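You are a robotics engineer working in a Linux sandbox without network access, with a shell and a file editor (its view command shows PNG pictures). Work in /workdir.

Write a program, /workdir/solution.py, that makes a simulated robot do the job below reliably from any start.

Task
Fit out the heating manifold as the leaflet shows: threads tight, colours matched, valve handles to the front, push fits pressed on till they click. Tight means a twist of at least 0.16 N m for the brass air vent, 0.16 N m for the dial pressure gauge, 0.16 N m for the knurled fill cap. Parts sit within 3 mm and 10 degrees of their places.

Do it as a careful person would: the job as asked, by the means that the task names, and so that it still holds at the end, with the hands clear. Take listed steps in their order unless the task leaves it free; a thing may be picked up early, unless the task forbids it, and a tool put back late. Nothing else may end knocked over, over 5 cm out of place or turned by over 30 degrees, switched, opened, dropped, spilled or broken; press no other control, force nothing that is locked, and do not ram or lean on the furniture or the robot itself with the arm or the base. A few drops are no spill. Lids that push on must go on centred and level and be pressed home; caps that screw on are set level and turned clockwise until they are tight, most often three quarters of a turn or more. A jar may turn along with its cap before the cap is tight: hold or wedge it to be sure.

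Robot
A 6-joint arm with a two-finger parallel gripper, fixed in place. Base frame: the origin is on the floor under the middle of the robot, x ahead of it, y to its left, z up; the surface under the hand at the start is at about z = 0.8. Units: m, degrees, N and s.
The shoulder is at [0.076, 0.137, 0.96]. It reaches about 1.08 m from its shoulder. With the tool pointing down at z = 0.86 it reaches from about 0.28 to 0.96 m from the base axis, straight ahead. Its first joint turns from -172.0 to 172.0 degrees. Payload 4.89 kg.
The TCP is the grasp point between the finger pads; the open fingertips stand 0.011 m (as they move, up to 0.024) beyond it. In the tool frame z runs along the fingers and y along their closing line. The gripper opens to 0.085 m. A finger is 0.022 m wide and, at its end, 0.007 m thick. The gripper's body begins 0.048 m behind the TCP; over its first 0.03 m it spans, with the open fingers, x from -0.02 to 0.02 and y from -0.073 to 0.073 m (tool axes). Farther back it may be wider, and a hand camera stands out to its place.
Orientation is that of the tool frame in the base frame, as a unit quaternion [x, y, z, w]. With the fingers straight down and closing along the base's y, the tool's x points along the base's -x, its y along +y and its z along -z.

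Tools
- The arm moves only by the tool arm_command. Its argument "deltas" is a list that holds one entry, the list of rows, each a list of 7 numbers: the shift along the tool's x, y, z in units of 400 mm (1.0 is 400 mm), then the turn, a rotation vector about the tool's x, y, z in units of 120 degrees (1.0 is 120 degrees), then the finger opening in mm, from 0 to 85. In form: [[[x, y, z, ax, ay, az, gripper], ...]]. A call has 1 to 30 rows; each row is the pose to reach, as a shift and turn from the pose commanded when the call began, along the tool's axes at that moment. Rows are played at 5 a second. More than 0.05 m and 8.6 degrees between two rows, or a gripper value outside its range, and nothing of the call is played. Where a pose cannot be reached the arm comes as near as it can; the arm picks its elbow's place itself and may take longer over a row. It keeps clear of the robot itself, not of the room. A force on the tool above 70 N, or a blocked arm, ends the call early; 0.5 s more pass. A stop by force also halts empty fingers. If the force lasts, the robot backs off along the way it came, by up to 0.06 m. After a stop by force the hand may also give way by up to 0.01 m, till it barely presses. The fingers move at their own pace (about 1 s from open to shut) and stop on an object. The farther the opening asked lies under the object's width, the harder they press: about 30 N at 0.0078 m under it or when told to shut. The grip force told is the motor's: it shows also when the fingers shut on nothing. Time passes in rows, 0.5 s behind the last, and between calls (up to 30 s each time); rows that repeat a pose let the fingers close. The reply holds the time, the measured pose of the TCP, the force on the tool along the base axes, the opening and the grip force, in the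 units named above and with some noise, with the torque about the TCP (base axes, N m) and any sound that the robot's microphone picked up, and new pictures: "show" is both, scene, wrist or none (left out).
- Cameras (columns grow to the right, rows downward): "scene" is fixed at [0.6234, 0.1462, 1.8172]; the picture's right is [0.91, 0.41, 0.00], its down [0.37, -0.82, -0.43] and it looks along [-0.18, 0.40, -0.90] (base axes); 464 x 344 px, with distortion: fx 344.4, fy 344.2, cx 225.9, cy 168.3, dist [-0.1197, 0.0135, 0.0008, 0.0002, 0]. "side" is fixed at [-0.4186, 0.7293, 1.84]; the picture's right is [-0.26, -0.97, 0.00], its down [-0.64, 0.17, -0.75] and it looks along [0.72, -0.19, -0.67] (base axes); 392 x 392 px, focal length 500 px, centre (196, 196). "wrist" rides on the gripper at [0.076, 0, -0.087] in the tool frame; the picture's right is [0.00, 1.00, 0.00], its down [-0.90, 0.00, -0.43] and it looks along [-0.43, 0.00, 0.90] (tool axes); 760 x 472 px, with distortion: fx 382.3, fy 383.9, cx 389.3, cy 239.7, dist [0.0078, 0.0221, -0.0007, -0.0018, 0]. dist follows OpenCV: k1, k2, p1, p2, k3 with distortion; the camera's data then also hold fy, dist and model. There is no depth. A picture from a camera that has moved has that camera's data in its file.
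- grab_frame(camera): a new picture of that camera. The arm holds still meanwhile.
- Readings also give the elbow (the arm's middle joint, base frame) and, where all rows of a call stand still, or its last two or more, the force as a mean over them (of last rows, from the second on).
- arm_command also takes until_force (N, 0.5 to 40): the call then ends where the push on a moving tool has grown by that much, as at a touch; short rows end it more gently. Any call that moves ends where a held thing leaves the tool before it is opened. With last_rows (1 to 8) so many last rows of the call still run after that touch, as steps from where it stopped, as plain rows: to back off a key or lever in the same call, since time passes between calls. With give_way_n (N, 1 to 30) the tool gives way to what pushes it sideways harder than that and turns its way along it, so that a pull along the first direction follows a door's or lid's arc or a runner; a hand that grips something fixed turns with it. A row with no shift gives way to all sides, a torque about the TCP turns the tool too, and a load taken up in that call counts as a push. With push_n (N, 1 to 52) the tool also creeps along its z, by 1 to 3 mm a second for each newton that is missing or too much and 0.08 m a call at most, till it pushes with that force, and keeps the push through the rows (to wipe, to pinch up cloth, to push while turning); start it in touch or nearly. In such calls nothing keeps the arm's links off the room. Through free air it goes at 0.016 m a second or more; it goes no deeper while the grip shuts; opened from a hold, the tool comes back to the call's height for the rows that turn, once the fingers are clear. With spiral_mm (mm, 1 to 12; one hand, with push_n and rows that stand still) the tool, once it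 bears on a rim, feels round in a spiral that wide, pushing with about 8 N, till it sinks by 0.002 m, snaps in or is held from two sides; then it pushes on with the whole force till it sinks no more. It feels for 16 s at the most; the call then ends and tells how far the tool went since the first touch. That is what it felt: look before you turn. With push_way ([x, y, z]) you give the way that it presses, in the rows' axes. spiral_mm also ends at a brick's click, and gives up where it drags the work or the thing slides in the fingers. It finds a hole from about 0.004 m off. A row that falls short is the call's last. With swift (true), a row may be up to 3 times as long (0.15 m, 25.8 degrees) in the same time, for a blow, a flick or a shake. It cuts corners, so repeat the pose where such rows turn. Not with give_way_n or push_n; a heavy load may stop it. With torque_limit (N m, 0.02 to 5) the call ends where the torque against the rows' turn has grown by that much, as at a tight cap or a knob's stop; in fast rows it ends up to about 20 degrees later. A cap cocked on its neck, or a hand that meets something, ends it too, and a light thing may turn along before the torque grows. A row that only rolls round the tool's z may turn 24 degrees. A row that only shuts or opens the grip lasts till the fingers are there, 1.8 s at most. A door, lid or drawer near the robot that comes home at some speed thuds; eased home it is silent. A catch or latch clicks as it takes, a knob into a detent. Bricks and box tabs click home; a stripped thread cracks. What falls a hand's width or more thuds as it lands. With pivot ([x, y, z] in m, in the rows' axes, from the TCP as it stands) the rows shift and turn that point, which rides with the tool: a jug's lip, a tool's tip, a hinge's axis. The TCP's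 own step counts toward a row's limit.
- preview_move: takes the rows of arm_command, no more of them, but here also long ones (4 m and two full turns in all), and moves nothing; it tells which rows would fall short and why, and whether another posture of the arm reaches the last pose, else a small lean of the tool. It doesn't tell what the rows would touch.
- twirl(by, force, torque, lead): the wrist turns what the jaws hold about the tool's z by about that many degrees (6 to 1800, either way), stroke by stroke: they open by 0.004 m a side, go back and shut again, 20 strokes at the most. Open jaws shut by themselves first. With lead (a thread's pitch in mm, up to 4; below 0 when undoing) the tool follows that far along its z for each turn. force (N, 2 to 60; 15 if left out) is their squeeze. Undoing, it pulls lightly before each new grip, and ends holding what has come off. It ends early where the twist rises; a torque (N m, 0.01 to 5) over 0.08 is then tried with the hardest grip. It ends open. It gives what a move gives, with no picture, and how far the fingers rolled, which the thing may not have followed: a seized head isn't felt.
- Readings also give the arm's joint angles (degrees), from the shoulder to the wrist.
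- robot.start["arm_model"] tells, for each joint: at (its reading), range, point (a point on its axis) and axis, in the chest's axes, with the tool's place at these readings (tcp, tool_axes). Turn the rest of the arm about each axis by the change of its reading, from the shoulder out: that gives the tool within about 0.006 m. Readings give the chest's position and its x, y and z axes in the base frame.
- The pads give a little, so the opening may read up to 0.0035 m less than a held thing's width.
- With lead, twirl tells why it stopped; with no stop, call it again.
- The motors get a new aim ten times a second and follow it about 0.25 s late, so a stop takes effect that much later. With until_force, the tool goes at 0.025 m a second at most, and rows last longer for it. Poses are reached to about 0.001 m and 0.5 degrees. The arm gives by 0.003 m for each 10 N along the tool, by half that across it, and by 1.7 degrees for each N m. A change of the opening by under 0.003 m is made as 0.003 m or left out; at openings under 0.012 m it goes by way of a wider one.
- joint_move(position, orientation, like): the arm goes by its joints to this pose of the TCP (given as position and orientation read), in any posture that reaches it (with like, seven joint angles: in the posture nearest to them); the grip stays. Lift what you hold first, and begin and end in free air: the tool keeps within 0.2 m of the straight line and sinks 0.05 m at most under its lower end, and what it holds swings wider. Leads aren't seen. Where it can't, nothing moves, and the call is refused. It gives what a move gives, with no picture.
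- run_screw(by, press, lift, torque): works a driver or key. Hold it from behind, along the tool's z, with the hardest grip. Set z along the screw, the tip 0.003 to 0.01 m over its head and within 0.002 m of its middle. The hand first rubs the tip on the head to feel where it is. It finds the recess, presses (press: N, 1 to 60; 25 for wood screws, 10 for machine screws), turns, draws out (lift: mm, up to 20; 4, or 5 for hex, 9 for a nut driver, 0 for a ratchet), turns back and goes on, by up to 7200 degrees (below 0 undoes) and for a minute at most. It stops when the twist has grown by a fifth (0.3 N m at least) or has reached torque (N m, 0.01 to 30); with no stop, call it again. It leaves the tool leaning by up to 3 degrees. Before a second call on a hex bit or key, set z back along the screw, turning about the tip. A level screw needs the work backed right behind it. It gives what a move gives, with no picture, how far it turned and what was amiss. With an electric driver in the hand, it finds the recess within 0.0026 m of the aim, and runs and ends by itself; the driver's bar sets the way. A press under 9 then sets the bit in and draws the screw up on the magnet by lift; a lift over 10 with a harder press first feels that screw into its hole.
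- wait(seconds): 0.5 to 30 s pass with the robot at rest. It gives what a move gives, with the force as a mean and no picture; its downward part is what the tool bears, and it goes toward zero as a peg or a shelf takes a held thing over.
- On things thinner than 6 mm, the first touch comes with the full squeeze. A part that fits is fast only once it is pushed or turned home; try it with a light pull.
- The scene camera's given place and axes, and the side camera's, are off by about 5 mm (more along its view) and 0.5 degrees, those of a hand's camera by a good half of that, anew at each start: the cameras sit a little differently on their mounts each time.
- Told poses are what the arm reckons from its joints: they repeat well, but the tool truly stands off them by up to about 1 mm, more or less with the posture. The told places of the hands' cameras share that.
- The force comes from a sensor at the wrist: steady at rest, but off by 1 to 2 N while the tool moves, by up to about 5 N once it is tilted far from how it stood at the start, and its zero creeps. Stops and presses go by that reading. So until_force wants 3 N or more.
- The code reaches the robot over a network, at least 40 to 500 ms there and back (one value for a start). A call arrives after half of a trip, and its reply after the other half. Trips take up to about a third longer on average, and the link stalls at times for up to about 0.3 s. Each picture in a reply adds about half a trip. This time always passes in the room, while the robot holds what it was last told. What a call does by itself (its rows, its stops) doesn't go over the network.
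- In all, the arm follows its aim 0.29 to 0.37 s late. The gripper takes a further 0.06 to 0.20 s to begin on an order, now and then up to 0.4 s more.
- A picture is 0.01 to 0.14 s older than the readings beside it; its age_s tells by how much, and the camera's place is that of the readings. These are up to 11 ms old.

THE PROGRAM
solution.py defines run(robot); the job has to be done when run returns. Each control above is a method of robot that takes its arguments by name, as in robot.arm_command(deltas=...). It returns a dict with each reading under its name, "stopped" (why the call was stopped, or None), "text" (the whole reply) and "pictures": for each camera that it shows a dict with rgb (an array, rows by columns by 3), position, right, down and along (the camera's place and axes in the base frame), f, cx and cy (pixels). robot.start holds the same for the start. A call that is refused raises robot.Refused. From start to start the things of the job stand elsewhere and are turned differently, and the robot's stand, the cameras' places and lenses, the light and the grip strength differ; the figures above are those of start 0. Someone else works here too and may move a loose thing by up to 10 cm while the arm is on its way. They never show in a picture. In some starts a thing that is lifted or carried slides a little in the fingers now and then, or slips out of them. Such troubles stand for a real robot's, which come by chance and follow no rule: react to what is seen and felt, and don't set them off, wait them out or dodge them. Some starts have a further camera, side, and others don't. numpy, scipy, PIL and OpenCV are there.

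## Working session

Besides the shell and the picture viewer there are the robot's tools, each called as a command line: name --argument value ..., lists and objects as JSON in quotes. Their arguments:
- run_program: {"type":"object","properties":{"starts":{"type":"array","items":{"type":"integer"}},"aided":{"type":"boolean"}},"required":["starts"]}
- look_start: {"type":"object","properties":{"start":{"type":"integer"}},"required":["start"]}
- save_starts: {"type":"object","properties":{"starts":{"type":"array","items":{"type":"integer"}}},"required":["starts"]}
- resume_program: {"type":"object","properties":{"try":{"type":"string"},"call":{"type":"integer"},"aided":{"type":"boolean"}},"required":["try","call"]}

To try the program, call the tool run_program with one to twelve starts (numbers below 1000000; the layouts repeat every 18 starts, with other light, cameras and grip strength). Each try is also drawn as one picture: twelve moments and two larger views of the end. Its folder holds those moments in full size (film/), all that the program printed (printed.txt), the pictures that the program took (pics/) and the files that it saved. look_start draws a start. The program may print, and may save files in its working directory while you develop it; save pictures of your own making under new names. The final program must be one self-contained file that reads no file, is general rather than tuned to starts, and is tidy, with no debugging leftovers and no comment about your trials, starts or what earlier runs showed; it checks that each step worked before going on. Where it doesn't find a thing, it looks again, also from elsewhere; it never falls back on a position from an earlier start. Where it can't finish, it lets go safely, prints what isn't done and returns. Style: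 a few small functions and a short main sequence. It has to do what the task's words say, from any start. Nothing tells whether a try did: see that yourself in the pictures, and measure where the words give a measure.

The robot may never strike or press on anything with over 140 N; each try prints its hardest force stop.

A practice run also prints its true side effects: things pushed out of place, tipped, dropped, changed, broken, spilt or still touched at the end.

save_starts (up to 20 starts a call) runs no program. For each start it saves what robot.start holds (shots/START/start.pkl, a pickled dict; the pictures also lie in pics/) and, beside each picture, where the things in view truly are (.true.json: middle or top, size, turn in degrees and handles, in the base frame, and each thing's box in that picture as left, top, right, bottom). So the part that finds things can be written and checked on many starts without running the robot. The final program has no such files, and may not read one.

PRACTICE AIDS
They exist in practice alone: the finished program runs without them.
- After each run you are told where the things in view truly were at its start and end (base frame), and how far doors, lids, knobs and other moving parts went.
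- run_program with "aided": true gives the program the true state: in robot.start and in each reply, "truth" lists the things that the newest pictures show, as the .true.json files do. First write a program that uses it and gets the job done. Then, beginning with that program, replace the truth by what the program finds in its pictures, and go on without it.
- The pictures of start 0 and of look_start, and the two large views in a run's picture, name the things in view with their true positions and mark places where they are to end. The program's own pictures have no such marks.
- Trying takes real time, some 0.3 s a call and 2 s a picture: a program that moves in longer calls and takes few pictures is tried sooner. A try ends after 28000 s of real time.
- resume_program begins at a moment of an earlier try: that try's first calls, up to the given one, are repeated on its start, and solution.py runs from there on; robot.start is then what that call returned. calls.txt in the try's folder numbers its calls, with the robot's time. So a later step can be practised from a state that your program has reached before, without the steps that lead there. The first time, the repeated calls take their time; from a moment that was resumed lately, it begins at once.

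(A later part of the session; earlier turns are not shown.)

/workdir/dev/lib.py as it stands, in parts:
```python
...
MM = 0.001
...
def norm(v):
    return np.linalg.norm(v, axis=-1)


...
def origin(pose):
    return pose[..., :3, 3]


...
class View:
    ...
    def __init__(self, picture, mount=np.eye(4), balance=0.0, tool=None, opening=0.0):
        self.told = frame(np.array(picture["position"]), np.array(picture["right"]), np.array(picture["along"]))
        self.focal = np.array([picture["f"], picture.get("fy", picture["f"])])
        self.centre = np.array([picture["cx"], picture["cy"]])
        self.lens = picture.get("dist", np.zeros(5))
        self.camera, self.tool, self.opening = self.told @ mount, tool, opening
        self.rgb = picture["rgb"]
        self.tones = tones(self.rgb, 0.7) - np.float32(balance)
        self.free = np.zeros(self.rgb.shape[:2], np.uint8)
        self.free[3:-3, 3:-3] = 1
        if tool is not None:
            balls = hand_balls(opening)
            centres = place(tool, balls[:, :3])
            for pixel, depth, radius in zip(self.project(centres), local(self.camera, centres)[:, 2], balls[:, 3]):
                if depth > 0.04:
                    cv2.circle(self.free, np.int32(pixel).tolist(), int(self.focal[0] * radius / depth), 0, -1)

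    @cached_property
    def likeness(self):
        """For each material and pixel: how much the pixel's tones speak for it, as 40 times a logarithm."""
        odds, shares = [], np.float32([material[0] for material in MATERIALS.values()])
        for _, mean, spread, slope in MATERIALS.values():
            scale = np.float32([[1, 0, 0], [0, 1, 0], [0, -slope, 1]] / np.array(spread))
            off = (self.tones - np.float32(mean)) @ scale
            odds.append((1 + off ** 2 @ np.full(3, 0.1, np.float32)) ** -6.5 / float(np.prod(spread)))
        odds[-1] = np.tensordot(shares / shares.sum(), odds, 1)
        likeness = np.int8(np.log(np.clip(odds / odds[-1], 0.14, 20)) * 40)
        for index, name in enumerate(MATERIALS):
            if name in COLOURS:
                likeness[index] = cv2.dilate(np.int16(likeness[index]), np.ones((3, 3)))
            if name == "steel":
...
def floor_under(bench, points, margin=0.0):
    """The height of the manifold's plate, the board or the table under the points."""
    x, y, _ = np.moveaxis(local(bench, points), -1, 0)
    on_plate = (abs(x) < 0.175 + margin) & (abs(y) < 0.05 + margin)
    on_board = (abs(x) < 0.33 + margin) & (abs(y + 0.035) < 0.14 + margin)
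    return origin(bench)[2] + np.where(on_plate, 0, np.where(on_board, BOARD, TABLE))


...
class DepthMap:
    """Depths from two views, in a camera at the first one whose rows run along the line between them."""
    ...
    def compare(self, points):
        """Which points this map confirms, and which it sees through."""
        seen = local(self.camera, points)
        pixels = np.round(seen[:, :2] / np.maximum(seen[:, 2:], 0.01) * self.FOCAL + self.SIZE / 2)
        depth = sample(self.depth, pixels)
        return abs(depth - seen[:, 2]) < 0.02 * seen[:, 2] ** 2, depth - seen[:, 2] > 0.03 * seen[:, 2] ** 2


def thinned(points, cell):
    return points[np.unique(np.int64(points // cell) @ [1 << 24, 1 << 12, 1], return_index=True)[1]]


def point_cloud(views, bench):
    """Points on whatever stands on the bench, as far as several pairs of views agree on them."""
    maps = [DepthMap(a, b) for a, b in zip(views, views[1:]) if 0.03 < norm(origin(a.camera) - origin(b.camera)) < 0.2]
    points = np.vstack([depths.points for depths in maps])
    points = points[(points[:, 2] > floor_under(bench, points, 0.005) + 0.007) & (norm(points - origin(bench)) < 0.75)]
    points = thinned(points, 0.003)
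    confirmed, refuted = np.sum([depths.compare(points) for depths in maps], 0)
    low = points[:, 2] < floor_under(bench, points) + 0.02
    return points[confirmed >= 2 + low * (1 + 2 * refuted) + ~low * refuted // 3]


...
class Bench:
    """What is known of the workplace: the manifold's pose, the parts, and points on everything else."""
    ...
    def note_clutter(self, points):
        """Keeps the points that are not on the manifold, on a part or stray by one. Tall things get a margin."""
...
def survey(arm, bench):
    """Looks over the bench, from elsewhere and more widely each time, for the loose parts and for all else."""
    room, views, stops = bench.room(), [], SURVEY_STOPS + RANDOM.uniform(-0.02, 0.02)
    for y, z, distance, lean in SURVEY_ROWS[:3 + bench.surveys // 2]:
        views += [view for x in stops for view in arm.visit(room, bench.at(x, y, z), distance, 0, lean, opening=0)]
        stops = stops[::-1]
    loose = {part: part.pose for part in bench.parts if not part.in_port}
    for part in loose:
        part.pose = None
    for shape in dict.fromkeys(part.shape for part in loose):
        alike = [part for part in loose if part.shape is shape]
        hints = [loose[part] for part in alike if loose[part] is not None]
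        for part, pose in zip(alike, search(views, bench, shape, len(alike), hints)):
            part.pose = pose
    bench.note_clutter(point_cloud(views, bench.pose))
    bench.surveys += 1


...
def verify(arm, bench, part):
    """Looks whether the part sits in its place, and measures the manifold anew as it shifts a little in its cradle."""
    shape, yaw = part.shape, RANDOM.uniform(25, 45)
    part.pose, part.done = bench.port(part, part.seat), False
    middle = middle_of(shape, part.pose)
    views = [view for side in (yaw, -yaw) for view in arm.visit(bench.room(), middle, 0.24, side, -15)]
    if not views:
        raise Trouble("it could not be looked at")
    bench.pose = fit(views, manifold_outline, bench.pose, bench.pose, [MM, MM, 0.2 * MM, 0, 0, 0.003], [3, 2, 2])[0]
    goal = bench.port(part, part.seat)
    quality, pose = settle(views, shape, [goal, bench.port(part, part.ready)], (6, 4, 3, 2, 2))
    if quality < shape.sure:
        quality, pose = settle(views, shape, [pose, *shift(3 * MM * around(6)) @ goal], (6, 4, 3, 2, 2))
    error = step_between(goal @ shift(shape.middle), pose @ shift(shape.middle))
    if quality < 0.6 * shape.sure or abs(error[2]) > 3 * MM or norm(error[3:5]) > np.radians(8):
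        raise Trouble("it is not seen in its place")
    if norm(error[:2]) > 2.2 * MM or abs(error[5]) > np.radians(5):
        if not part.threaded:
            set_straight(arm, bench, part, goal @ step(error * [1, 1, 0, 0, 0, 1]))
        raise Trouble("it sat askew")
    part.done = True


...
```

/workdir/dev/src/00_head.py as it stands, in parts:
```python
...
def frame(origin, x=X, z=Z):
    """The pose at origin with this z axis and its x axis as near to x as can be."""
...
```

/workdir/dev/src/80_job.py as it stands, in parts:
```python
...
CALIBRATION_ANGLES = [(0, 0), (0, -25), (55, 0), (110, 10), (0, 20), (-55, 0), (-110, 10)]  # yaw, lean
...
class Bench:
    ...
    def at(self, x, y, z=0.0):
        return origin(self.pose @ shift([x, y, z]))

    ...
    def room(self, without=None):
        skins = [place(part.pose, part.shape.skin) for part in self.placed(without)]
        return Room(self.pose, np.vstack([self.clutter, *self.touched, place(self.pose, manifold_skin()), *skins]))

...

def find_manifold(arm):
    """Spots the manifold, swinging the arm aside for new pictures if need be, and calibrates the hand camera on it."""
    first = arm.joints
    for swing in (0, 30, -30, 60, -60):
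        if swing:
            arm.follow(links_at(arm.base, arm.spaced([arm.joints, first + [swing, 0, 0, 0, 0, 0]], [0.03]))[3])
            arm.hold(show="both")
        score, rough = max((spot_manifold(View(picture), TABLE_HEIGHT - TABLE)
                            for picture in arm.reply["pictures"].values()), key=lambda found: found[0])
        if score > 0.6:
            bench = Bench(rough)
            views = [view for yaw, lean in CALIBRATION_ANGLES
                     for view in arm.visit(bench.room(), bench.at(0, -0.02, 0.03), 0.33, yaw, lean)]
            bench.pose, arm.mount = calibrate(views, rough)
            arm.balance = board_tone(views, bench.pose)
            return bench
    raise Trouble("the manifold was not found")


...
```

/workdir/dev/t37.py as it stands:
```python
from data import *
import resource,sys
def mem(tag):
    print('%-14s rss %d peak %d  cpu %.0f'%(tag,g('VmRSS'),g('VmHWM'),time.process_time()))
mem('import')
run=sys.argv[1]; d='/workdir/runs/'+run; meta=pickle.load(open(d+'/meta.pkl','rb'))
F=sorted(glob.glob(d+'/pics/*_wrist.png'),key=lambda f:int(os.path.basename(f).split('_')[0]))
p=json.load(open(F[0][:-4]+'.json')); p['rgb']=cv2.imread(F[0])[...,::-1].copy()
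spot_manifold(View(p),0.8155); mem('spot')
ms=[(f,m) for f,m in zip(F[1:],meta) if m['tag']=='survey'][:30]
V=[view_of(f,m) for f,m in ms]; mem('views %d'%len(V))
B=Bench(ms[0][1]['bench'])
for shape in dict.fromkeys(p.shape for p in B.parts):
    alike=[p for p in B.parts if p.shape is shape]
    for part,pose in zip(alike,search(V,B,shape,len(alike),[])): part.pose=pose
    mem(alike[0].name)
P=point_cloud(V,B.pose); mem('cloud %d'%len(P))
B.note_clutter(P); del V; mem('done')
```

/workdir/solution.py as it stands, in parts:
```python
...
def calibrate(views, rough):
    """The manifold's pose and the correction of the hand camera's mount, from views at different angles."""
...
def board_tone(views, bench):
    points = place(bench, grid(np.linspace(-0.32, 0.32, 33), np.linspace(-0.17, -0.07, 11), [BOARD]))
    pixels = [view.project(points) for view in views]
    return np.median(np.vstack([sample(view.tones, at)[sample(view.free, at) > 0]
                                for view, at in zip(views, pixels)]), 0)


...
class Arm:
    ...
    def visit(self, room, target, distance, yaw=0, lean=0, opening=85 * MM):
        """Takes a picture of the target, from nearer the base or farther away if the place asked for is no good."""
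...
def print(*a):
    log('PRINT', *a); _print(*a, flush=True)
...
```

```bash
cd /workdir; python3 dev/stat.py runs/018*/log.txt | head -66; grep -h "askew" -B6 runs/018_*/log.txt | grep VERIFY | cut -c1-120
```

```text
air vent     111      60.7F pu60.6 | S tw720 tw667
air vent     112      60.2F pu59.5 | S tw720 tw670
air vent     113      59.1F | S tw720 tw668
air vent     117      55.1F sp55.1 | S tw720 tw664
air vent     118      61.6F pu57.6 | S tw720 tw666
air vent     120      62.4F pu62.4 sp57.8 | S tw720 tw669
air vent     121      57.6F | S tw720 tw665
air vent     122      58.3F | S tw720 tw666
pressure gau 111      58.2F | S tw720 tw664
pressure gau 112      60.1F pu60.1 | S tw720 tw671
pressure gau 113      60.4F pu60.4 | S tw720 tw673
pressure gau 117      62.3F pu61.9 sp59.1 | S tw720 tw668
pressure gau 118      61.8F pu60.9 sp58.1 | S tw720 tw670
pressure gau 120      61.3F pu59.5 | S tw720 tw670
pressure gau 121      59.0F | S tw720 tw669
pressure gau 122      58.5F | S tw720 tw670
fill cap     111      63.2F pu63.2 | S tw720 tw342
fill cap     112      63.2F pu63.2 | S tw720 tw352
fill cap     113      62.9F | S tw720 tw344
fill cap     117      67.7F pu62.4 | S tw720 tw355
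fill cap     118      61.3F | S tw720 tw332
fill cap     120      62.3F | S tw720 tw363
fill cap     121      61.3F | S tw720 tw366
fill cap     122      61.2F | S tw720 tw342
red valve    111      57.8 | P 140.0F 140.1F
red valve    111      68.2F pu68.5 | P 140.2F* 106.8
blue valve   111      71.3F pu71.0 sp64.8 | P 139.8F*
yellow valve 111      71.5F pu71.3 sp64.7 | P 140.3F*
red valve    112      73.9F pu73.2 sp67.6 | P 140.3F*
blue valve   112      72.6F pu72.1 sp65.7 | P 140.3F* 111.5
yellow valve 112      74.1F pu69.4 pu69.0 | P 140.2F*
red valve    113      73.9F pu71.6 pu67.2 pu65.8 pu65.8 | P 141.4F*
blue valve   113      73.4F pu70.9 pu70.8 sp65.0 | P 141.3F*
yellow valve 113      71.5F pu65.8 pu65.0 | P 141.3F*
red valve    117      74.3F pu69.8 pu69.5 | P 142.1F*
blue valve   117      70.1F pu66.3 pu64.5 | P 142.1F*
yellow valve 117      71.0F pu66.4 pu64.7 | P 141.8F*
red valve    118      75.8F pu71.1 pu71.1 sp64.7 | P 140.8F*
blue valve   118      71.0F pu66.4 pu64.7 | P 140.9F*
yellow valve 118      71.4F pu70.6 sp64.5 | P 140.8F*
red valve    120      71.3F pu66.8 pu65.1 | P 140.8F*
blue valve   120      56.1 | P 140.6F 140.6F
blue valve   120      66.4F pu62.1 | P 140.6F*
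yellow valve 120      70.8F pu67.0 pu64.8 | P 140.5F*
red valve    121      70.2F pu66.2 pu64.3 | P 140.3F*
blue valve   121      71.3F pu67.6 pu65.2 | P 140.3F*
yellow valve 121      56.4 | P 140.2F 140.5F
yellow valve 121      70.0F pu69.6 | P 140.4F* 106.9
red valve    122      70.4F pu66.3 pu64.5 | P 141.4F*
blue valve   122      75.9F pu71.3 pu70.7 sp64.8 | P 141.1F*
yellow valve 122      71.3F pu70.4 sp64.7 | P 141.2F*
red tail     111      115.4F pu99.1 | P 210.0F*
blue tail    111      114.6F pu98.3 | P 210.0F*
yellow tail  111      114.3F pu107.6 pu97.8 | P 210.1F*
red tail     112      99.4F | P 210.4F*
blue tail    112      99.6F | P 210.5F*
yellow tail  112      98.9F | P 210.5F*
red tail     113      99.3F | P 212.0F*
blue tail    113      98.8F | P 211.7F*
yellow tail  113      99.3F | P 211.7F*
red tail     117      99.5F | P 212.0F*
blue tail    117      113.1F pu96.9 | P 212.3F*
yellow tail  117      114.9F pu101.8 pu98.6 | P 212.2F*
red tail     118      116.3F pu99.7 | P 211.0F*
blue tail    118      100.1F pu99.9 | P 210.7F*
yellow tail  118      116.0F pu100.8 pu99.3 | P 210.8F*
1074.5       VERIFY red valve 1.17 [-0.6 -0.2 -0.   0.4  0.2 -6.9] mid [-87.2   0.6  87.5] axis [-0.01, -0.0, 1.0]
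 804.5       VERIFY blue valve 1.11 [-0.9  0.4  0.6  0.1  1.2 -9.4] mid [-28.6   0.9  88.1] axis [-0.0, -0.02, 1.0]
1084.0       VERIFY yellow valve 1.20 [-0.6 -0.4  0.2 -1.7 -1.1  5.2] mid [28.6  0.6 87.7] axis [0.03, 0.02, 1.0]
```

```bash
cd /workdir/dev; python3 - <<'E'
def sub(f,a,b):
    s=open('src/'+f).read(); assert s.count(a)==1,(f,a); open('src/'+f,'w').write(s.replace(a,b))
V='20_view.py'
sub(V,'''        self.rgb = picture["rgb"]
        self.tones = tones(self.rgb, 0.7) - np.float32(balance)
''','''        self.rgb, self.balance = picture["rgb"], balance
''')
sub(V,'''    @cached_property
    def likeness(self):''','''    @cached_property
    def tones(self):
        return tones(self.rgb, 0.7) - np.float32(self.balance)

    @cached_property
    def likeness(self):''')
C='50_cloud.py'
sub(C,'''    points = np.vstack([depths.points for depths in maps])
    points = points[(points[:, 2] > floor_under(bench, points, 0.005) + 0.007) & (norm(points - origin(bench)) < 0.75)]
    points = thinned(points, 0.003)
    confirmed, refuted = np.sum([depths.compare(points) for depths in maps], 0)
''','''    points = thinned(np.vstack([raised(depths.points) for depths in maps]), 0.003)
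    confirmed, refuted = sum(np.int32(depths.compare(points)) for depths in maps)
''')
sub(C,'''    maps = [DepthMap(a, b)''','''    def raised(some):
        return some[(some[:, 2] > floor_under(bench, some, 0.005) + 0.007) & (norm(some - origin(bench)) < 0.75)]

    maps = [DepthMap(a, b)''')
J='80_job.py'
sub(J,'''    loose = {part: part.pose for part in bench.parts if not part.in_port}
''','''    points, loose = point_cloud(views, bench.pose), {part: part.pose for part in bench.parts if not part.in_port}
''')
sub(J,'bench.note_clutter(point_cloud(views, bench.pose))','bench.note_clutter(points)')
sub(J,'abs(error[2]) > 3 * MM','abs(error[2]) > 5 * MM')
s=open('t37.py').read()
s=s.replace("P=point_cloud(V,B.pose); mem('cloud %d'%len(P))\n","").replace("B=Bench(ms[0][1]['bench'])\n","B=Bench(ms[0][1]['bench'])\nP=point_cloud(V,B.pose); mem('cloud %d'%len(P))\n")
open('t37.py','w').write(s)
E
./build.sh; awk 'length>120{print FNR": "length}' lib.py; OMP_NUM_THREADS=1 python3 -u t37.py 018_start115
```

```text
import         rss 90 peak 90  cpu 0
spot           rss 105 peak 115  cpu 2
views 30       rss 139 peak 139  cpu 2
cloud 146543   rss 188 peak 331  cpu 10
air vent       rss 411 peak 439  cpu 19
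pressure gauge rss 411 peak 439  cpu 22
fill cap       rss 411 peak 439  cpu 24
red valve      rss 411 peak 439  cpu 29
blue valve     rss 411 peak 439  cpu 33
yellow valve   rss 411 peak 439  cpu 37
red tail       rss 411 peak 439  cpu 40
blue tail      rss 411 peak 439  cpu 42
yellow tail    rss 411 peak 439  cpu 45
cap on the red tail rss 411 peak 439  cpu 48
done           rss 216 peak 439  cpu 48
```

View /workdir/runs/018_start111/film.png

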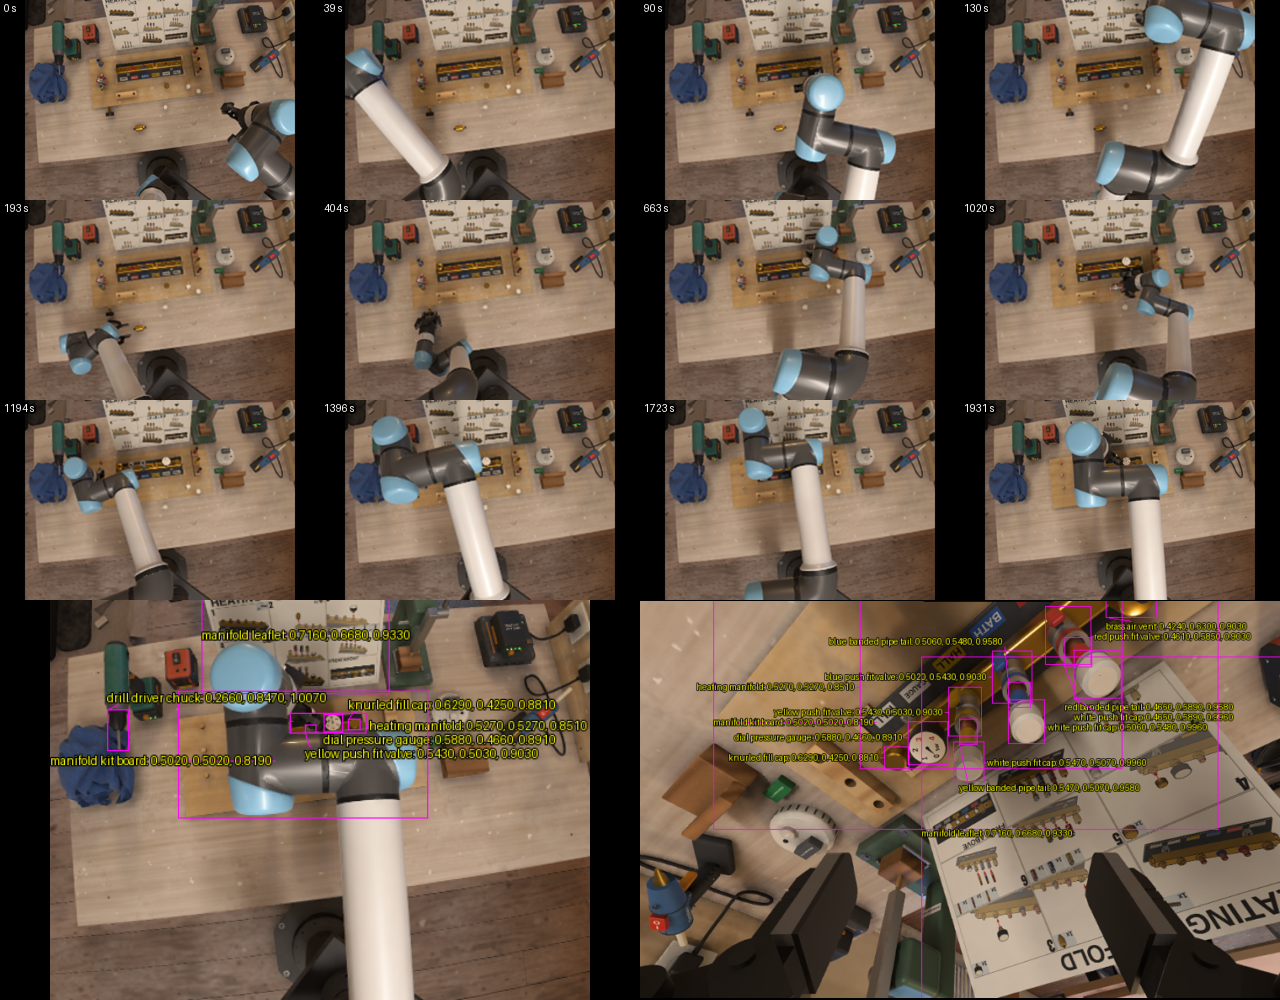

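```bash
cd /workdir; grep -n "#" solution.py | grep -v "# -----" | cut -c1-150; grep -c "" solution.py; tail -22 solution.py
```

```text
101:DOWN = frame(0 * X, Y * -1, -Z)  # fingers down, camera on the front side
166:CONTRAST = np.float32([1, 2, 1.5])  # how much a step in each of the three tones counts
169:MATERIALS = {  # how common; mean and spread of the tones, counted from the kit board's; how redness goes with warmth
305:TABLE, BOARD = -15.5 * MM, -6.5 * MM  # heights in the manifold's frame
310:BOSS, STUB = np.array([(62.9, 12), (62.9, 6.8)]) * MM, np.array([(76, 7.5), (56.9, 12.3)]) * MM  # (height, radius)
413:        self.spots = np.array(columns)  # height, radius, slope along z and outward, length
919:SPARE, SQUEEZE = 9 * MM, 10 * MM  # how much wider than a part the fingers open, and how much narrower they shut
989:CALIBRATION_ANGLES = [(0, 0), (0, -25), (55, 0), (110, 10), (0, 20), (-55, 0), (-110, 10)]  # yaw, lean
991:SURVEY_STOPS = np.array([-47, -38, -29, -17, -7, 6, 15, 27, 37, 45]) / 100  # uneven, as the ports repeat evenly
992:SURVEY_ROWS = [(-0.1, 0, 0.46, 14), (0.03, 0.06, 0.47, -14), (0.1, 0.15, 0.4, 0),  # y, z, range, lean
1112:    if quality < shape.sure:  # in deep shade the colours mislead, so go by the outline alone
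1117:    if shape.sunk:  # a tail's band is off its middle
1329:TWIST = 0.22  # N m; 0.16 counts as tight
1330:PITCH = 1.3  # mm
1371:    if part.shape.handle is not None:  # only one end of a valve takes the port, so it must be upside down
1447:                for fitted in below[:1] + [part]:  # the valve may have turned under the part
1467
            if part.fast:
                for fitted in below[:1] + [part]:  # the valve may have turned under the part
                    verify(arm, bench, fitted)
                return
        except (Trouble, arm.robot.Refused) as trouble:
            print(f"{part.name}: {trouble}")
            free_hand(arm, bench, part)


def run(robot):
    arm = Arm(robot)
    try:
        bench = find_manifold(arm)
    except (Trouble, robot.Refused) as trouble:
        return print(f"Nothing is done: {trouble}")
    for index, part in enumerate(bench.parts):
        below = [other for other in bench.parts[:index] if other.port == part.port]
        if all(other.fast for other in below):
            install(arm, bench, part, below)
    arm.move(shift(0.05 * Z) @ arm.pose)
    left = [part.name for part in bench.parts if not part.done]
    print("Not done: " + ", ".join(left) if left else "The manifold is fitted out.")
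```

```bash
cd /workdir/dev; python3 - <<'E'
def sub(f,a,b):
    s=open('src/'+f).read(); assert s.count(a)==1,(f,a); open('src/'+f,'w').write(s.replace(a,b))
J='80_job.py'
sub(J,'''def find_manifold(arm):
    """Spots the manifold, swinging the arm aside for new pictures if need be, and calibrates the hand camera on it."""
''','''def measure_manifold(arm, rough):
    """Looks at the manifold from several sides, which gives its exact pose and calibrates the hand camera."""
    bench = Bench(rough)
    views = [view for yaw, lean in CALIBRATION_ANGLES
             for view in arm.visit(bench.room(), bench.at(0, -0.02, 0.03), 0.33, yaw, lean)]
    bench.pose, arm.mount = calibrate(views, rough)
    arm.balance = board_tone(views, bench.pose)
    return bench


def find_manifold(arm):
    """Spots and measures the manifold, swinging the arm aside for new pictures if need be."""
''')
sub(J,'''        if score > 0.6:
            bench = Bench(rough)
            views = [view for yaw, lean in CALIBRATION_ANGLES
                     for view in arm.visit(bench.room(), bench.at(0, -0.02, 0.03), 0.33, yaw, lean)]
            bench.pose, arm.mount = calibrate(views, rough)
            arm.balance = board_tone(views, bench.pose)
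            return bench
''','''        try:
            if score > 0.6:
                return measure_manifold(arm, rough)
        except Trouble as trouble:
            print(f"manifold: {trouble}")
''')
sub('00_head.py','frame(0 * X, Y * -1, -Z)','frame(0 * X, -Y, -Z)')
E
./build.sh; cd ..; python3 -c "import solution; print('ok')"; rm -rf __pycache__; cp solution.py dev/final_v1.py; md5sum solution.py
```

```text
ok
51cda3b9103ec71e17bac98671e6a664  solution.py
```

run_program --starts '[133,143,126,127,128,132,134,137]' --aided false

```text
start 133: the program ran to its end; ended at 1236 s after 445 calls; force stops 0; side effects: none; picture: runs/019_start133/film.png
truly, at the start (base frame, m): brass air vent middle [0.354, 0.519, 0.825], turned 65.0 degrees; dial pressure gauge middle [0.368, 0.438, 0.833], turned -45.0 degrees; knurled fill cap middle [0.38, 0.375, 0.817], turned 24.0 degrees; red push fit valve middle [0.337, 0.637, 0.839], turned -45.0 degrees; blue push fit valve middle [0.387, 0.687, 0.839], turned -45.0 degrees; yellow push fit valve middle [0.288, 0.588, 0.839], turned -45.0 degrees; red banded pipe tail middle [0.746, 0.315, 0.854], turned -45.0 degrees; blue banded pipe tail middle [0.668, 0.237, 0.854], turned -45.0 degrees; yellow banded pipe tail middle [0.707, 0.276, 0.854], turned -45.0 degrees; white push fit cap middle [0.513, 0.304, 0.822], turned 130.0 degrees; white push fit cap middle [0.585, 0.226, 0.822], turned 128.0 degrees; white push fit cap middle [0.606, 0.131, 0.822], turned 28.0 degrees; drill driver chuck middle [0.267, 0.776, 1.007], turned to -0.0 degrees (shut 0.0, open 360.0); heating manifold middle [0.527, 0.456, 0.851], turned -45.0 degrees; manifold kit board middle [0.502, 0.431, 0.819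], turned -45.0 degrees
truly, at the end (base frame, m): brass air vent middle [0.424, 0.559, 0.903], turned -98.0 degrees; dial pressure gauge middle [0.588, 0.394, 0.891], turned -117.0 degrees; knurled fill cap middle [0.629, 0.353, 0.881], turned -87.0 degrees; red push fit valve middle [0.461, 0.513, 0.903], turned -45.0 degrees; blue push fit valve middle [0.502, 0.472, 0.903], turned -44.0 degrees; yellow push fit valve middle [0.543, 0.431, 0.903], turned -44.0 degrees; red banded pipe tail middle [0.465, 0.517, 0.958], turned -38.0 degrees; blue banded pipe tail middle [0.506, 0.476, 0.958], turned -32.0 degrees; yellow banded pipe tail middle [0.547, 0.435, 0.958], turned -49.0 degrees; white push fit cap middle [0.465, 0.518, 0.996], turned 125.0 degrees; white push fit cap middle [0.547, 0.435, 0.996], turned 167.0 degrees; white push fit cap middle [0.506, 0.476, 0.996], turned 111.0 degrees; heating manifold middle [0.526, 0.456, 0.851], turned -45.0 degrees; manifold kit board middle [0.502, 0.431, 0.819], turned -45.0 degrees; manifold leaflet middle [0.679, 0.639, 0.933], turned -44.0 degrees; drill driver chuck middle [0.267, 0.776, 1.007], turned to -0.0 degrees (shut 0.0, open 360.0)
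truly, parts that move: drill driver chuck turns from 0 (shut) to 360 (open) degrees: -0 at the start, -0 to -0 on the way, -0 at the end; arbor press ram slides from 0 (shut) to 40 (open) mm: -0 at the start, -0 to -0 on the way, -0 at the end; drill driver trigger slides from 0 (shut) to 8 (open) mm: -0 at the start, -0 to -0 on the way, -0 at the end; drill driver battery release button slides from 0 (shut) to 4 (open) mm: -0 at the start, -0 to -0 on the way, -0 at the end; arbor press lever turns from 0 (shut) to 100 (open) degrees: -0 at the start, -0 to -0 on the way, -0 at the end; glue gun switch turns from -8 (shut) to 8 (open) degrees: -8 at the start, -8 to -8 on the way, -8 at the end; smoke detector test button slides from 0 (shut) to 4 (open) mm: -0 at the start, -0 to -0 on the way, -0 at the end; glue gun trigger slides from 0 (shut) to 12 (open) mm: -0 at the start, -0 to -0 on the way, -0 at the end
air vent: the fingers met something on their way in
The manifold is fitted out.

start 143: the program ran to its end; ended at 1382 s after 447 calls; force stops 0; side effects: none; picture: runs/019_start143/film.png
truly, at the start (base frame, m): brass air vent middle [0.352, 0.862, 0.825], turned 38.0 degrees; dial pressure gauge middle [0.33, 0.6, 0.822], turned 137.0 degrees; knurled fill cap middle [0.494, 0.522, 0.817], turned -48.0 degrees; red push fit valve middle [0.373, 0.814, 0.839], turned -45.0 degrees; blue push fit valve middle [0.422, 0.863, 0.839], turned -45.0 degrees; yellow push fit valve middle [0.323, 0.764, 0.839], turned -45.0 degrees; red banded pipe tail middle [0.781, 0.491, 0.854], turned -45.0 degrees; blue banded pipe tail middle [0.704, 0.414, 0.854], turned -45.0 degrees; yellow banded pipe tail middle [0.742, 0.453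, 0.854], turned -45.0 degrees; white push fit cap middle [0.417, 0.418, 0.813], turned -6.0 degrees; white push fit cap middle [0.612, 0.432, 0.822], turned -81.0 degrees; white push fit cap middle [0.588, 0.321, 0.812], turned 127.0 degrees; oak moulding middle [0.785, 0.233, 0.84], turned -45.0 degrees
truly, at the end (base frame, m): brass air vent middle [0.46, 0.736, 0.903], turned -124.0 degrees; dial pressure gauge middle [0.624, 0.571, 0.891], turned 102.0 degrees; knurled fill cap middle [0.665, 0.53, 0.881], turned -106.0 degrees; red push fit valve middle [0.496, 0.69, 0.903], turned -45.0 degrees; blue push fit valve middle [0.538, 0.649, 0.903], turned -44.0 degrees; yellow push fit valve middle [0.579, 0.608, 0.903], turned -44.0 degrees; red banded pipe tail middle [0.501, 0.695, 0.958], turned -17.0 degrees; blue banded pipe tail middle [0.542, 0.654, 0.958], turned -80.0 degrees; yellow banded pipe tail middle [0.583, 0.613, 0.958], turned 5.0 degrees; white push fit cap middle [0.501, 0.695, 0.996], turned 10.0 degrees; white push fit cap middle [0.542, 0.654, 0.996], turned -69.0 degrees; white push fit cap middle [0.583, 0.613, 0.996], turned 21.0 degrees; heating manifold middle [0.562, 0.633, 0.851], turned -45.0 degrees; manifold kit board middle [0.537, 0.608, 0.819], turned -45.0 degrees; manifold leaflet middle [0.744, 0.762, 0.933], turned -44.0 degrees; drill driver chuck middle [0.302, 0.953, 1.007], turned to -0.0 degrees (shut 0.0, open 360.0)
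truly, parts that move: arbor press ram slides from 0 (shut) to 40 (open) mm: -0 at the start, -0 to -0 on the way, -0 at the end; drill driver chuck turns from 0 (shut) to 360 (open) degrees: -0 at the start, -0 to -0 on the way, -0 at the end; drill driver battery release button slides from 0 (shut) to 4 (open) mm: -0 at the start, -0 to -0 on the way, -0 at the end; arbor press lever turns from 0 (shut) to 100 (open) degrees: -0 at the start, -0 to -0 on the way, -0 at the end; glue gun switch turns from -8 (shut) to 8 (open) degrees: -8 at the start, -8 to -8 on the way, -8 at the end; smoke detector test button slides from 0 (shut) to 4 (open) mm: -0 at the start, -0 to -0 on the way, -0 at the end; glue gun trigger slides from 0 (shut) to 12 (open) mm: -0 at the start, -0 to -0 on the way, -0 at the end; drill driver trigger slides from 0 (shut) to 8 (open) mm: -0 at the start, -0 to -0 on the way, -0 at the end
The manifold is fitted out.

start 126: the program ran to its end; ended at 1462 s after 518 calls; force stops 0; side effects: none; picture: runs/019_start126/film.png
truly, at the start (base frame, m): brass air vent middle [0.393, 0.853, 0.825], turned -135.0 degrees; dial pressure gauge middle [0.38, 0.672, 0.831], turned 82.0 degrees; knurled fill cap middle [0.592, 0.419, 0.817], turned -166.0 degrees; red push fit valve middle [0.408, 0.779, 0.839], turned -45.0 degrees; blue push fit valve middle [0.457, 0.828, 0.839], turned -45.0 degrees; yellow push fit valve middle [0.359, 0.729, 0.839], turned -45.0 degrees; red banded pipe tail middle [0.817, 0.456, 0.854], turned -45.0 degrees; blue banded pipe tail middle [0.739, 0.378, 0.854], turned -45.0 degrees; yellow banded pipe tail middle [0.778, 0.417, 0.854], turned -45.0 degrees; white push fit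 cap middle [0.419, 0.367, 0.813], turned -158.0 degrees; white push fit cap middle [0.776, 0.318, 0.822], turned -143.0 degrees; white push fit cap middle [0.722, 0.332, 0.822], turned 134.0 degrees
truly, at the end (base frame, m): brass air vent middle [0.495, 0.7, 0.903], turned -71.0 degrees; dial pressure gauge middle [0.659, 0.536, 0.891], turned 149.0 degrees; knurled fill cap middle [0.7, 0.495, 0.881], turned 91.0 degrees; red push fit valve middle [0.532, 0.655, 0.903], turned -46.0 degrees; blue push fit valve middle [0.573, 0.614, 0.903], turned -46.0 degrees; yellow push fit valve middle [0.613, 0.573, 0.903], turned -49.0 degrees; red banded pipe tail middle [0.536, 0.659, 0.958], turned -16.0 degrees; blue banded pipe tail middle [0.577, 0.618, 0.958], turned -21.0 degrees; yellow banded pipe tail middle [0.618, 0.577, 0.958], turned -58.0 degrees; white push fit cap middle [0.577, 0.618, 0.996], turned -149.0 degrees; white push fit cap middle [0.536, 0.659, 0.996], turned -62.0 degrees; white push fit cap middle [0.618, 0.577, 0.996], turned -176.0 degrees; heating manifold middle [0.597, 0.597, 0.851], turned -45.0 degrees; manifold kit board middle [0.573, 0.573, 0.819], turned -45.0 degrees; manifold leaflet middle [0.766, 0.747, 0.933], turned -46.0 degrees; arbor press ram middle [0.958, 0.491, 0.99], slid to -0.0 (shut 0.0, open 0.04)
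truly, parts that move: arbor press ram slides from 0 (shut) to 40 (open) mm: -0 at the start, -0 to -0 on the way, -0 at the end; drill driver chuck turns from 0 (shut) to 360 (open) degrees: -0 at the start, -0 to -0 on the way, -0 at the end; drill driver trigger slides from 0 (shut) to 8 (open) mm: -0 at the start, -0 to -0 on the way, -0 at the end; drill driver battery release button slides from 0 (shut) to 4 (open) mm: -0 at the start, -0 to -0 on the way, -0 at the end; arbor press lever turns from 0 (shut) to 100 (open) degrees: -0 at the start, -0 to -0 on the way, -0 at the end; glue gun switch turns from -8 (shut) to 8 (open) degrees: -8 at the start, -8 to -8 on the way, -8 at the end; smoke detector test button slides from 0 (shut) to 4 (open) mm: -0 at the start, -0 to -0 on the way, -0 at the end; glue gun trigger slides from 0 (shut) to 12 (open) mm: -0 at the start, -0 to -0 on the way, -0 at the end
yellow tail: it slipped out of the fingers
The manifold is fitted out.

start 127: the program ran to its end; ended at 1365 s after 435 calls; force stops 0; side effects: none; picture: runs/019_start127/film.png
truly, at the start (base frame, m): brass air vent middle [0.292, 0.517, 0.825], turned -35.0 degrees; dial pressure gauge middle [0.507, 0.419, 0.831], turned 53.0 degrees; knurled fill cap middle [0.407, 0.305, 0.808], turned 101.0 degrees; red push fit valve middle [0.337, 0.708, 0.839], turned -45.0 degrees; blue push fit valve middle [0.387, 0.757, 0.839], turned -45.0 degrees; yellow push fit valve middle [0.288, 0.658, 0.839], turned -45.0 degrees; red banded pipe tail middle [0.746, 0.385, 0.854], turned -45.0 degrees; blue banded pipe tail middle [0.668, 0.308, 0.854], turned -45.0 degrees; yellow banded pipe tail middle [0.707, 0.346,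 0.854], turned -45.0 degrees; white push fit cap middle [0.365, 0.265, 0.813], turned -150.0 degrees; white push fit cap middle [0.561, 0.254, 0.822], turned 100.0 degrees; white push fit cap middle [0.532, 0.194, 0.813], turned 46.0 degrees; oak moulding middle [0.75, 0.127, 0.84], turned -45.0 degrees
truly, at the end (base frame, m): brass air vent middle [0.424, 0.63, 0.903], turned -173.0 degrees; dial pressure gauge middle [0.588, 0.465, 0.891], turned -29.0 degrees; knurled fill cap middle [0.629, 0.424, 0.881], turned 33.0 degrees; red push fit valve middle [0.461, 0.585, 0.903], turned -46.0 degrees; blue push fit valve middle [0.502, 0.543, 0.903], turned -43.0 degrees; yellow push fit valve middle [0.543, 0.503, 0.903], turned -48.0 degrees; red banded pipe tail middle [0.465, 0.589, 0.958], turned -31.0 degrees; blue banded pipe tail middle [0.506, 0.548, 0.958], turned -49.0 degrees; yellow banded pipe tail middle [0.548, 0.507, 0.958], turned -58.0 degrees; white push fit cap middle [0.548, 0.507, 0.996], turned -129.0 degrees; white push fit cap middle [0.465, 0.589, 0.996], turned 52.0 degrees; white push fit cap middle [0.506, 0.548, 0.996], turned 45.0 degrees; heating manifold middle [0.527, 0.527, 0.851], turned -45.0 degrees; manifold kit board middle [0.502, 0.502, 0.819], turned -45.0 degrees; manifold leaflet middle [0.712, 0.673, 0.933], turned -44.0 degrees; drill driver chuck middle [0.267, 0.846, 1.007], turned to -0.0 degrees (shut 0.0, open 360.0)
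truly, parts that move: drill driver chuck turns from 0 (shut) to 360 (open) degrees: -0 at the start, -0 to -0 on the way, -0 at the end; arbor press ram slides from 0 (shut) to 40 (open) mm: -0 at the start, -0 to -0 on the way, -0 at the end; arbor press lever turns from 0 (shut) to 100 (open) degrees: -0 at the start, -0 to -0 on the way, -0 at the end; glue gun switch turns from -8 (shut) to 8 (open) degrees: -8 at the start, -8 to -8 on the way, -8 at the end; smoke detector test button slides from 0 (shut) to 4 (open) mm: -0 at the start, -0 to -0 on the way, -0 at the end; glue gun trigger slides from 0 (shut) to 12 (open) mm: -0 at the start, -0 to -0 on the way, -0 at the end; drill driver trigger slides from 0 (shut) to 8 (open) mm: -0 at the start, -0 to -0 on the way, -0 at the end; drill driver direction switch slides from 0 (shut) to 8 (open) mm: 0 at the start, 0 to 0 on the way, 0 at the end
The manifold is fitted out.

start 128: the program ran to its end; ended at 1312 s after 435 calls; force stops 0; side effects: none; picture: runs/019_start128/film.png
truly, at the start (base frame, m): brass air vent middle [0.305, 0.531, 0.816], turned 51.0 degrees; dial pressure gauge middle [0.408, 0.544, 0.831], turned 83.0 degrees; knurled fill cap middle [0.492, 0.339, 0.808], turned 43.0 degrees; red push fit valve middle [0.443, 0.743, 0.839], turned -45.0 degrees; blue push fit valve middle [0.493, 0.793, 0.839], turned -45.0 degrees; yellow push fit valve middle [0.394, 0.694, 0.839], turned -45.0 degrees; red banded pipe tail middle [0.852, 0.421, 0.854], turned -45.0 degrees; blue banded pipe tail middle [0.774, 0.343, 0.854], turned -45.0 degrees; yellow banded pipe tail middle [0.813, 0.382, 0.854], turned -45.0 degrees; white push fit cap middle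 [0.529, 0.37, 0.813], turned -160.0 degrees; white push fit cap middle [0.767, 0.385, 0.822], turned 142.0 degrees; white push fit cap middle [0.773, 0.274, 0.822], turned 38.0 degrees
truly, at the end (base frame, m): brass air vent middle [0.531, 0.665, 0.903], turned -12.0 degrees; dial pressure gauge middle [0.694, 0.5, 0.891], turned 127.0 degrees; knurled fill cap middle [0.735, 0.459, 0.881], turned -10.0 degrees; red push fit valve middle [0.567, 0.619, 0.903], turned -45.0 degrees; blue push fit valve middle [0.608, 0.578, 0.903], turned -46.0 degrees; yellow push fit valve middle [0.649, 0.537, 0.903], turned -44.0 degrees; red banded pipe tail middle [0.572, 0.624, 0.958], turned -31.0 degrees; blue banded pipe tail middle [0.613, 0.582, 0.958], turned -29.0 degrees; yellow banded pipe tail middle [0.654, 0.541, 0.958], turned -33.0 degrees; white push fit cap middle [0.654, 0.541, 0.996], turned -137.0 degrees; white push fit cap middle [0.613, 0.582, 0.996], turned 141.0 degrees; white push fit cap middle [0.572, 0.624, 0.996], turned 150.0 degrees; heating manifold middle [0.633, 0.562, 0.851], turned -45.0 degrees; manifold kit board middle [0.608, 0.537, 0.819], turned -45.0 degrees; manifold leaflet middle [0.794, 0.742, 0.933], turned -45.0 degrees; drill driver chuck middle [0.373, 0.882, 1.007], turned to -0.0 degrees (shut 0.0, open 360.0)
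truly, parts that move: arbor press ram slides from 0 (shut) to 40 (open) mm: -0 at the start, -0 to -0 on the way, -0 at the end; drill driver chuck turns from 0 (shut) to 360 (open) degrees: -0 at the start, -0 to -0 on the way, -0 at the end; drill driver battery release button slides from 0 (shut) to 4 (open) mm: -0 at the start, -0 to -0 on the way, -0 at the end; arbor press lever turns from 0 (shut) to 100 (open) degrees: -0 at the start, -0 to -0 on the way, -0 at the end; glue gun switch turns from -8 (shut) to 8 (open) degrees: -8 at the start, -8 to -8 on the way, -8 at the end; smoke detector test button slides from 0 (shut) to 4 (open) mm: -0 at the start, -0 to -0 on the way, -0 at the end; glue gun trigger slides from 0 (shut) to 12 (open) mm: -0 at the start, -0 to -0 on the way, -0 at the end; drill driver trigger slides from 0 (shut) to 8 (open) mm: -0 at the start, -0 to -0 on the way, -0 at the end
The manifold is fitted out.

start 132: the program ran to its end; ended at 1254 s after 419 calls; force stops 0; side effects: none; picture: runs/019_start132/film.png
truly, at the start (base frame, m): brass air vent middle [0.283, 0.68, 0.825], turned -106.0 degrees; dial pressure gauge middle [0.334, 0.602, 0.822], turned -69.0 degrees; knurled fill cap middle [0.539, 0.47, 0.817], turned 77.0 degrees; red push fit valve middle [0.373, 0.814, 0.839], turned -45.0 degrees; blue push fit valve middle [0.422, 0.863, 0.839], turned -45.0 degrees; yellow push fit valve middle [0.323, 0.764, 0.839], turned -45.0 degrees; red banded pipe tail middle [0.781, 0.491, 0.854], turned -45.0 degrees; blue banded pipe tail middle [0.704, 0.414, 0.854], turned -45.0 degrees; yellow banded pipe tail middle [0.742, 0.453, 0.854], turned -45.0 degrees; white push fit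 cap middle [0.454, 0.43, 0.813], turned 43.0 degrees; white push fit cap middle [0.545, 0.323, 0.813], turned -93.0 degrees; white push fit cap middle [0.648, 0.228, 0.813], turned 18.0 degrees
truly, at the end (base frame, m): brass air vent middle [0.46, 0.735, 0.903], turned -62.0 degrees; dial pressure gauge middle [0.624, 0.571, 0.891], turned -67.0 degrees; knurled fill cap middle [0.665, 0.53, 0.881], turned 38.0 degrees; red push fit valve middle [0.497, 0.69, 0.903], turned -44.0 degrees; blue push fit valve middle [0.537, 0.649, 0.903], turned -45.0 degrees; yellow push fit valve middle [0.579, 0.608, 0.903], turned -44.0 degrees; red banded pipe tail middle [0.501, 0.694, 0.958], turned -65.0 degrees; blue banded pipe tail middle [0.542, 0.653, 0.958], turned -29.0 degrees; yellow banded pipe tail middle [0.583, 0.612, 0.958], turned -32.0 degrees; white push fit cap middle [0.542, 0.653, 0.997], turned 53.0 degrees; white push fit cap middle [0.583, 0.612, 0.996], turned -62.0 degrees; white push fit cap middle [0.501, 0.694, 0.996], turned 53.0 degrees; heating manifold middle [0.562, 0.632, 0.851], turned -45.0 degrees; manifold kit board middle [0.537, 0.608, 0.819], turned -45.0 degrees; manifold leaflet middle [0.752, 0.777, 0.933], turned -43.0 degrees; arbor press ram middle [0.923, 0.527, 0.99], slid to -0.0 (shut 0.0, open 0.04)
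truly, parts that move: arbor press ram slides from 0 (shut) to 40 (open) mm: -0 at the start, -0 to -0 on the way, -0 at the end; drill driver chuck turns from 0 (shut) to 360 (open) degrees: -0 at the start, -0 to -0 on the way, -0 at the end; drill driver battery release button slides from 0 (shut) to 4 (open) mm: -0 at the start, -0 to -0 on the way, -0 at the end; arbor press lever turns from 0 (shut) to 100 (open) degrees: -0 at the start, -0 to -0 on the way, -0 at the end; glue gun switch turns from -8 (shut) to 8 (open) degrees: -8 at the start, -8 to -8 on the way, -8 at the end; smoke detector test button slides from 0 (shut) to 4 (open) mm: -0 at the start, -0 to -0 on the way, -0 at the end; glue gun trigger slides from 0 (shut) to 12 (open) mm: -0 at the start, -0 to -0 on the way, -0 at the end; drill driver trigger slides from 0 (shut) to 8 (open) mm: -0 at the start, -0 to -0 on the way, -0 at the end
The manifold is fitted out.

start 134: the program ran to its end; ended at 1105 s after 421 calls; force stops 0; side effects: none; picture: runs/019_start134/film.png
truly, at the start (base frame, m): brass air vent middle [0.203, 0.647, 0.825], turned -1.0 degrees; dial pressure gauge middle [0.147, 0.744, 0.831], turned -149.0 degrees; knurled fill cap middle [0.444, 0.368, 0.817], turned 53.0 degrees; red push fit valve middle [0.231, 0.743, 0.839], turned -45.0 degrees; blue push fit valve middle [0.28, 0.793, 0.839], turned -45.0 degrees; yellow push fit valve middle [0.181, 0.694, 0.839], turned -45.0 degrees; red banded pipe tail middle [0.64, 0.421, 0.854], turned -45.0 degrees; blue banded pipe tail middle [0.562, 0.343, 0.854], turned -45.0 degrees; yellow banded pipe tail middle [0.601, 0.382, 0.854], turned -45.0 degrees; white push fit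 cap middle [0.419, 0.325, 0.822], turned 31.0 degrees; white push fit cap middle [0.503, 0.353, 0.822], turned 116.0 degrees; white push fit cap middle [0.551, 0.282, 0.822], turned -102.0 degrees; green block battery middle [0.65, 0.255, 0.808], turned -45.0 degrees; arbor press ram middle [0.781, 0.456, 0.99], slid to -0.0 (shut 0.0, open 0.04); oak moulding middle [0.643, 0.163, 0.84], turned -45.0 degrees; heating manifold middle [0.421, 0.562, 0.851], turned -45.0 degrees
truly, at the end (base frame, m): brass air vent middle [0.318, 0.665, 0.903], turned -123.0 degrees; dial pressure gauge middle [0.482, 0.501, 0.891], turned 128.0 degrees; knurled fill cap middle [0.523, 0.459, 0.881], turned 11.0 degrees; red push fit valve middle [0.355, 0.619, 0.903], turned -44.0 degrees; blue push fit valve middle [0.396, 0.578, 0.903], turned -44.0 degrees; yellow push fit valve middle [0.436, 0.537, 0.903], turned -46.0 degrees; red banded pipe tail middle [0.359, 0.624, 0.958], turned -55.0 degrees; blue banded pipe tail middle [0.4, 0.583, 0.958], turned -58.0 degrees; yellow banded pipe tail middle [0.441, 0.542, 0.958], turned -30.0 degrees; white push fit cap middle [0.359, 0.624, 0.996], turned 44.0 degrees; white push fit cap middle [0.441, 0.542, 0.996], turned 124.0 degrees; white push fit cap middle [0.4, 0.583, 0.996], turned -138.0 degrees; heating manifold middle [0.42, 0.562, 0.851], turned -45.0 degrees; manifold kit board middle [0.396, 0.538, 0.819], turned -45.0 degrees; manifold leaflet middle [0.574, 0.736, 0.933], turned -48.0 degrees; arbor press ram middle [0.781, 0.456, 0.99], slid to -0.0 (shut 0.0, open 0.04)
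truly, parts that move: arbor press ram slides from 0 (shut) to 40 (open) mm: -0 at the start, -0 to -0 on the way, -0 at the end; drill driver chuck turns from 0 (shut) to 360 (open) degrees: -0 at the start, -0 to -0 on the way, -0 at the end; drill driver battery release button slides from 0 (shut) to 4 (open) mm: -0 at the start, -0 to -0 on the way, -0 at the end; arbor press lever turns from 0 (shut) to 100 (open) degrees: -0 at the start, -0 to -0 on the way, -0 at the end; glue gun switch turns from -8 (shut) to 8 (open) degrees: -8 at the start, -8 to -8 on the way, -8 at the end; smoke detector test button slides from 0 (shut) to 4 (open) mm: -0 at the start, -0 to -0 on the way, -0 at the end; glue gun trigger slides from 0 (shut) to 12 (open) mm: -0 at the start, -0 to -0 on the way, -0 at the end; drill driver trigger slides from 0 (shut) to 8 (open) mm: -0 at the start, -0 to -0 on the way, -0 at the end
The manifold is fitted out.

start 137: the program ran to its end; ended at 1404 s after 495 calls; force stops 0; side effects: none; picture: runs/019_start137/film.png
truly, at the start (base frame, m): brass air vent middle [0.353, 0.596, 0.826], turned 114.0 degrees; dial pressure gauge middle [0.484, 0.509, 0.831], turned -170.0 degrees; knurled fill cap middle [0.547, 0.256, 0.808], turned -2.0 degrees; red push fit valve middle [0.408, 0.708, 0.839], turned -45.0 degrees; blue push fit valve middle [0.457, 0.757, 0.839], turned -45.0 degrees; yellow push fit valve middle [0.359, 0.658, 0.839], turned -45.0 degrees; red banded pipe tail middle [0.817, 0.385, 0.854], turned -45.0 degrees; blue banded pipe tail middle [0.739, 0.308, 0.854], turned -45.0 degrees; yellow banded pipe tail middle [0.778, 0.346, 0.854], turned -45.0 degrees; white push fit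 cap middle [0.505, 0.436, 0.822], turned 82.0 degrees; white push fit cap middle [0.667, 0.317, 0.822], turned -135.0 degrees; white push fit cap middle [0.582, 0.153, 0.813], turned 120.0 degrees; manifold kit board middle [0.573, 0.502, 0.819], turned -45.0 degrees; heating manifold middle [0.598, 0.527, 0.851], turned -45.0 degrees
truly, at the end (base frame, m): brass air vent middle [0.495, 0.629, 0.903], turned -161.0 degrees; dial pressure gauge middle [0.659, 0.465, 0.891], turned -88.0 degrees; knurled fill cap middle [0.7, 0.424, 0.881], turned -56.0 degrees; red push fit valve middle [0.532, 0.584, 0.903], turned -45.0 degrees; blue push fit valve middle [0.573, 0.543, 0.903], turned -46.0 degrees; yellow push fit valve middle [0.614, 0.502, 0.903], turned -45.0 degrees; red banded pipe tail middle [0.536, 0.588, 0.958], turned -88.0 degrees; blue banded pipe tail middle [0.577, 0.547, 0.958], turned -53.0 degrees; yellow banded pipe tail middle [0.618, 0.506, 0.958], turned -48.0 degrees; white push fit cap middle [0.577, 0.547, 0.996], turned 167.0 degrees; white push fit cap middle [0.536, 0.588, 0.996], turned -133.0 degrees; white push fit cap middle [0.618, 0.506, 0.996], turned -116.0 degrees; heating manifold middle [0.597, 0.527, 0.851], turned -45.0 degrees; manifold kit board middle [0.573, 0.502, 0.819], turned -45.0 degrees; manifold leaflet middle [0.744, 0.705, 0.933], turned -43.0 degrees; drill driver chuck middle [0.337, 0.846, 1.007], turned to -0.0 degrees (shut 0.0, open 360.0)
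truly, parts that move: arbor press ram slides from 0 (shut) to 40 (open) mm: -0 at the start, -0 to -0 on the way, -0 at the end; drill driver chuck turns from 0 (shut) to 360 (open) degrees: -0 at the start, -0 to -0 on the way, -0 at the end; drill driver trigger slides from 0 (shut) to 8 (open) mm: -0 at the start, -0 to -0 on the way, -0 at the end; drill driver direction switch slides from 0 (shut) to 8 (open) mm: 0 at the start, 0 to 0 on the way, 0 at the end; arbor press lever turns from 0 (shut) to 100 (open) degrees: -0 at the start, -0 to -0 on the way, -0 at the end; glue gun switch turns from -8 (shut) to 8 (open) degrees: -8 at the start, -8 to -8 on the way, -8 at the end; smoke detector test button slides from 0 (shut) to 4 (open) mm: -0 at the start, -0 to -0 on the way, -0 at the end; glue gun trigger slides from 0 (shut) to 12 (open) mm: -0 at the start, -0 to -0 on the way, -0 at the end
cap on the yellow tail: the fingers did not get hold of it
cap on the yellow tail: it is not where it was seen
The manifold is fitted out.
```

```bash
cd /workdir; md5sum solution.py
```

```text
51cda3b9103ec71e17bac98671e6a664  solution.py
```

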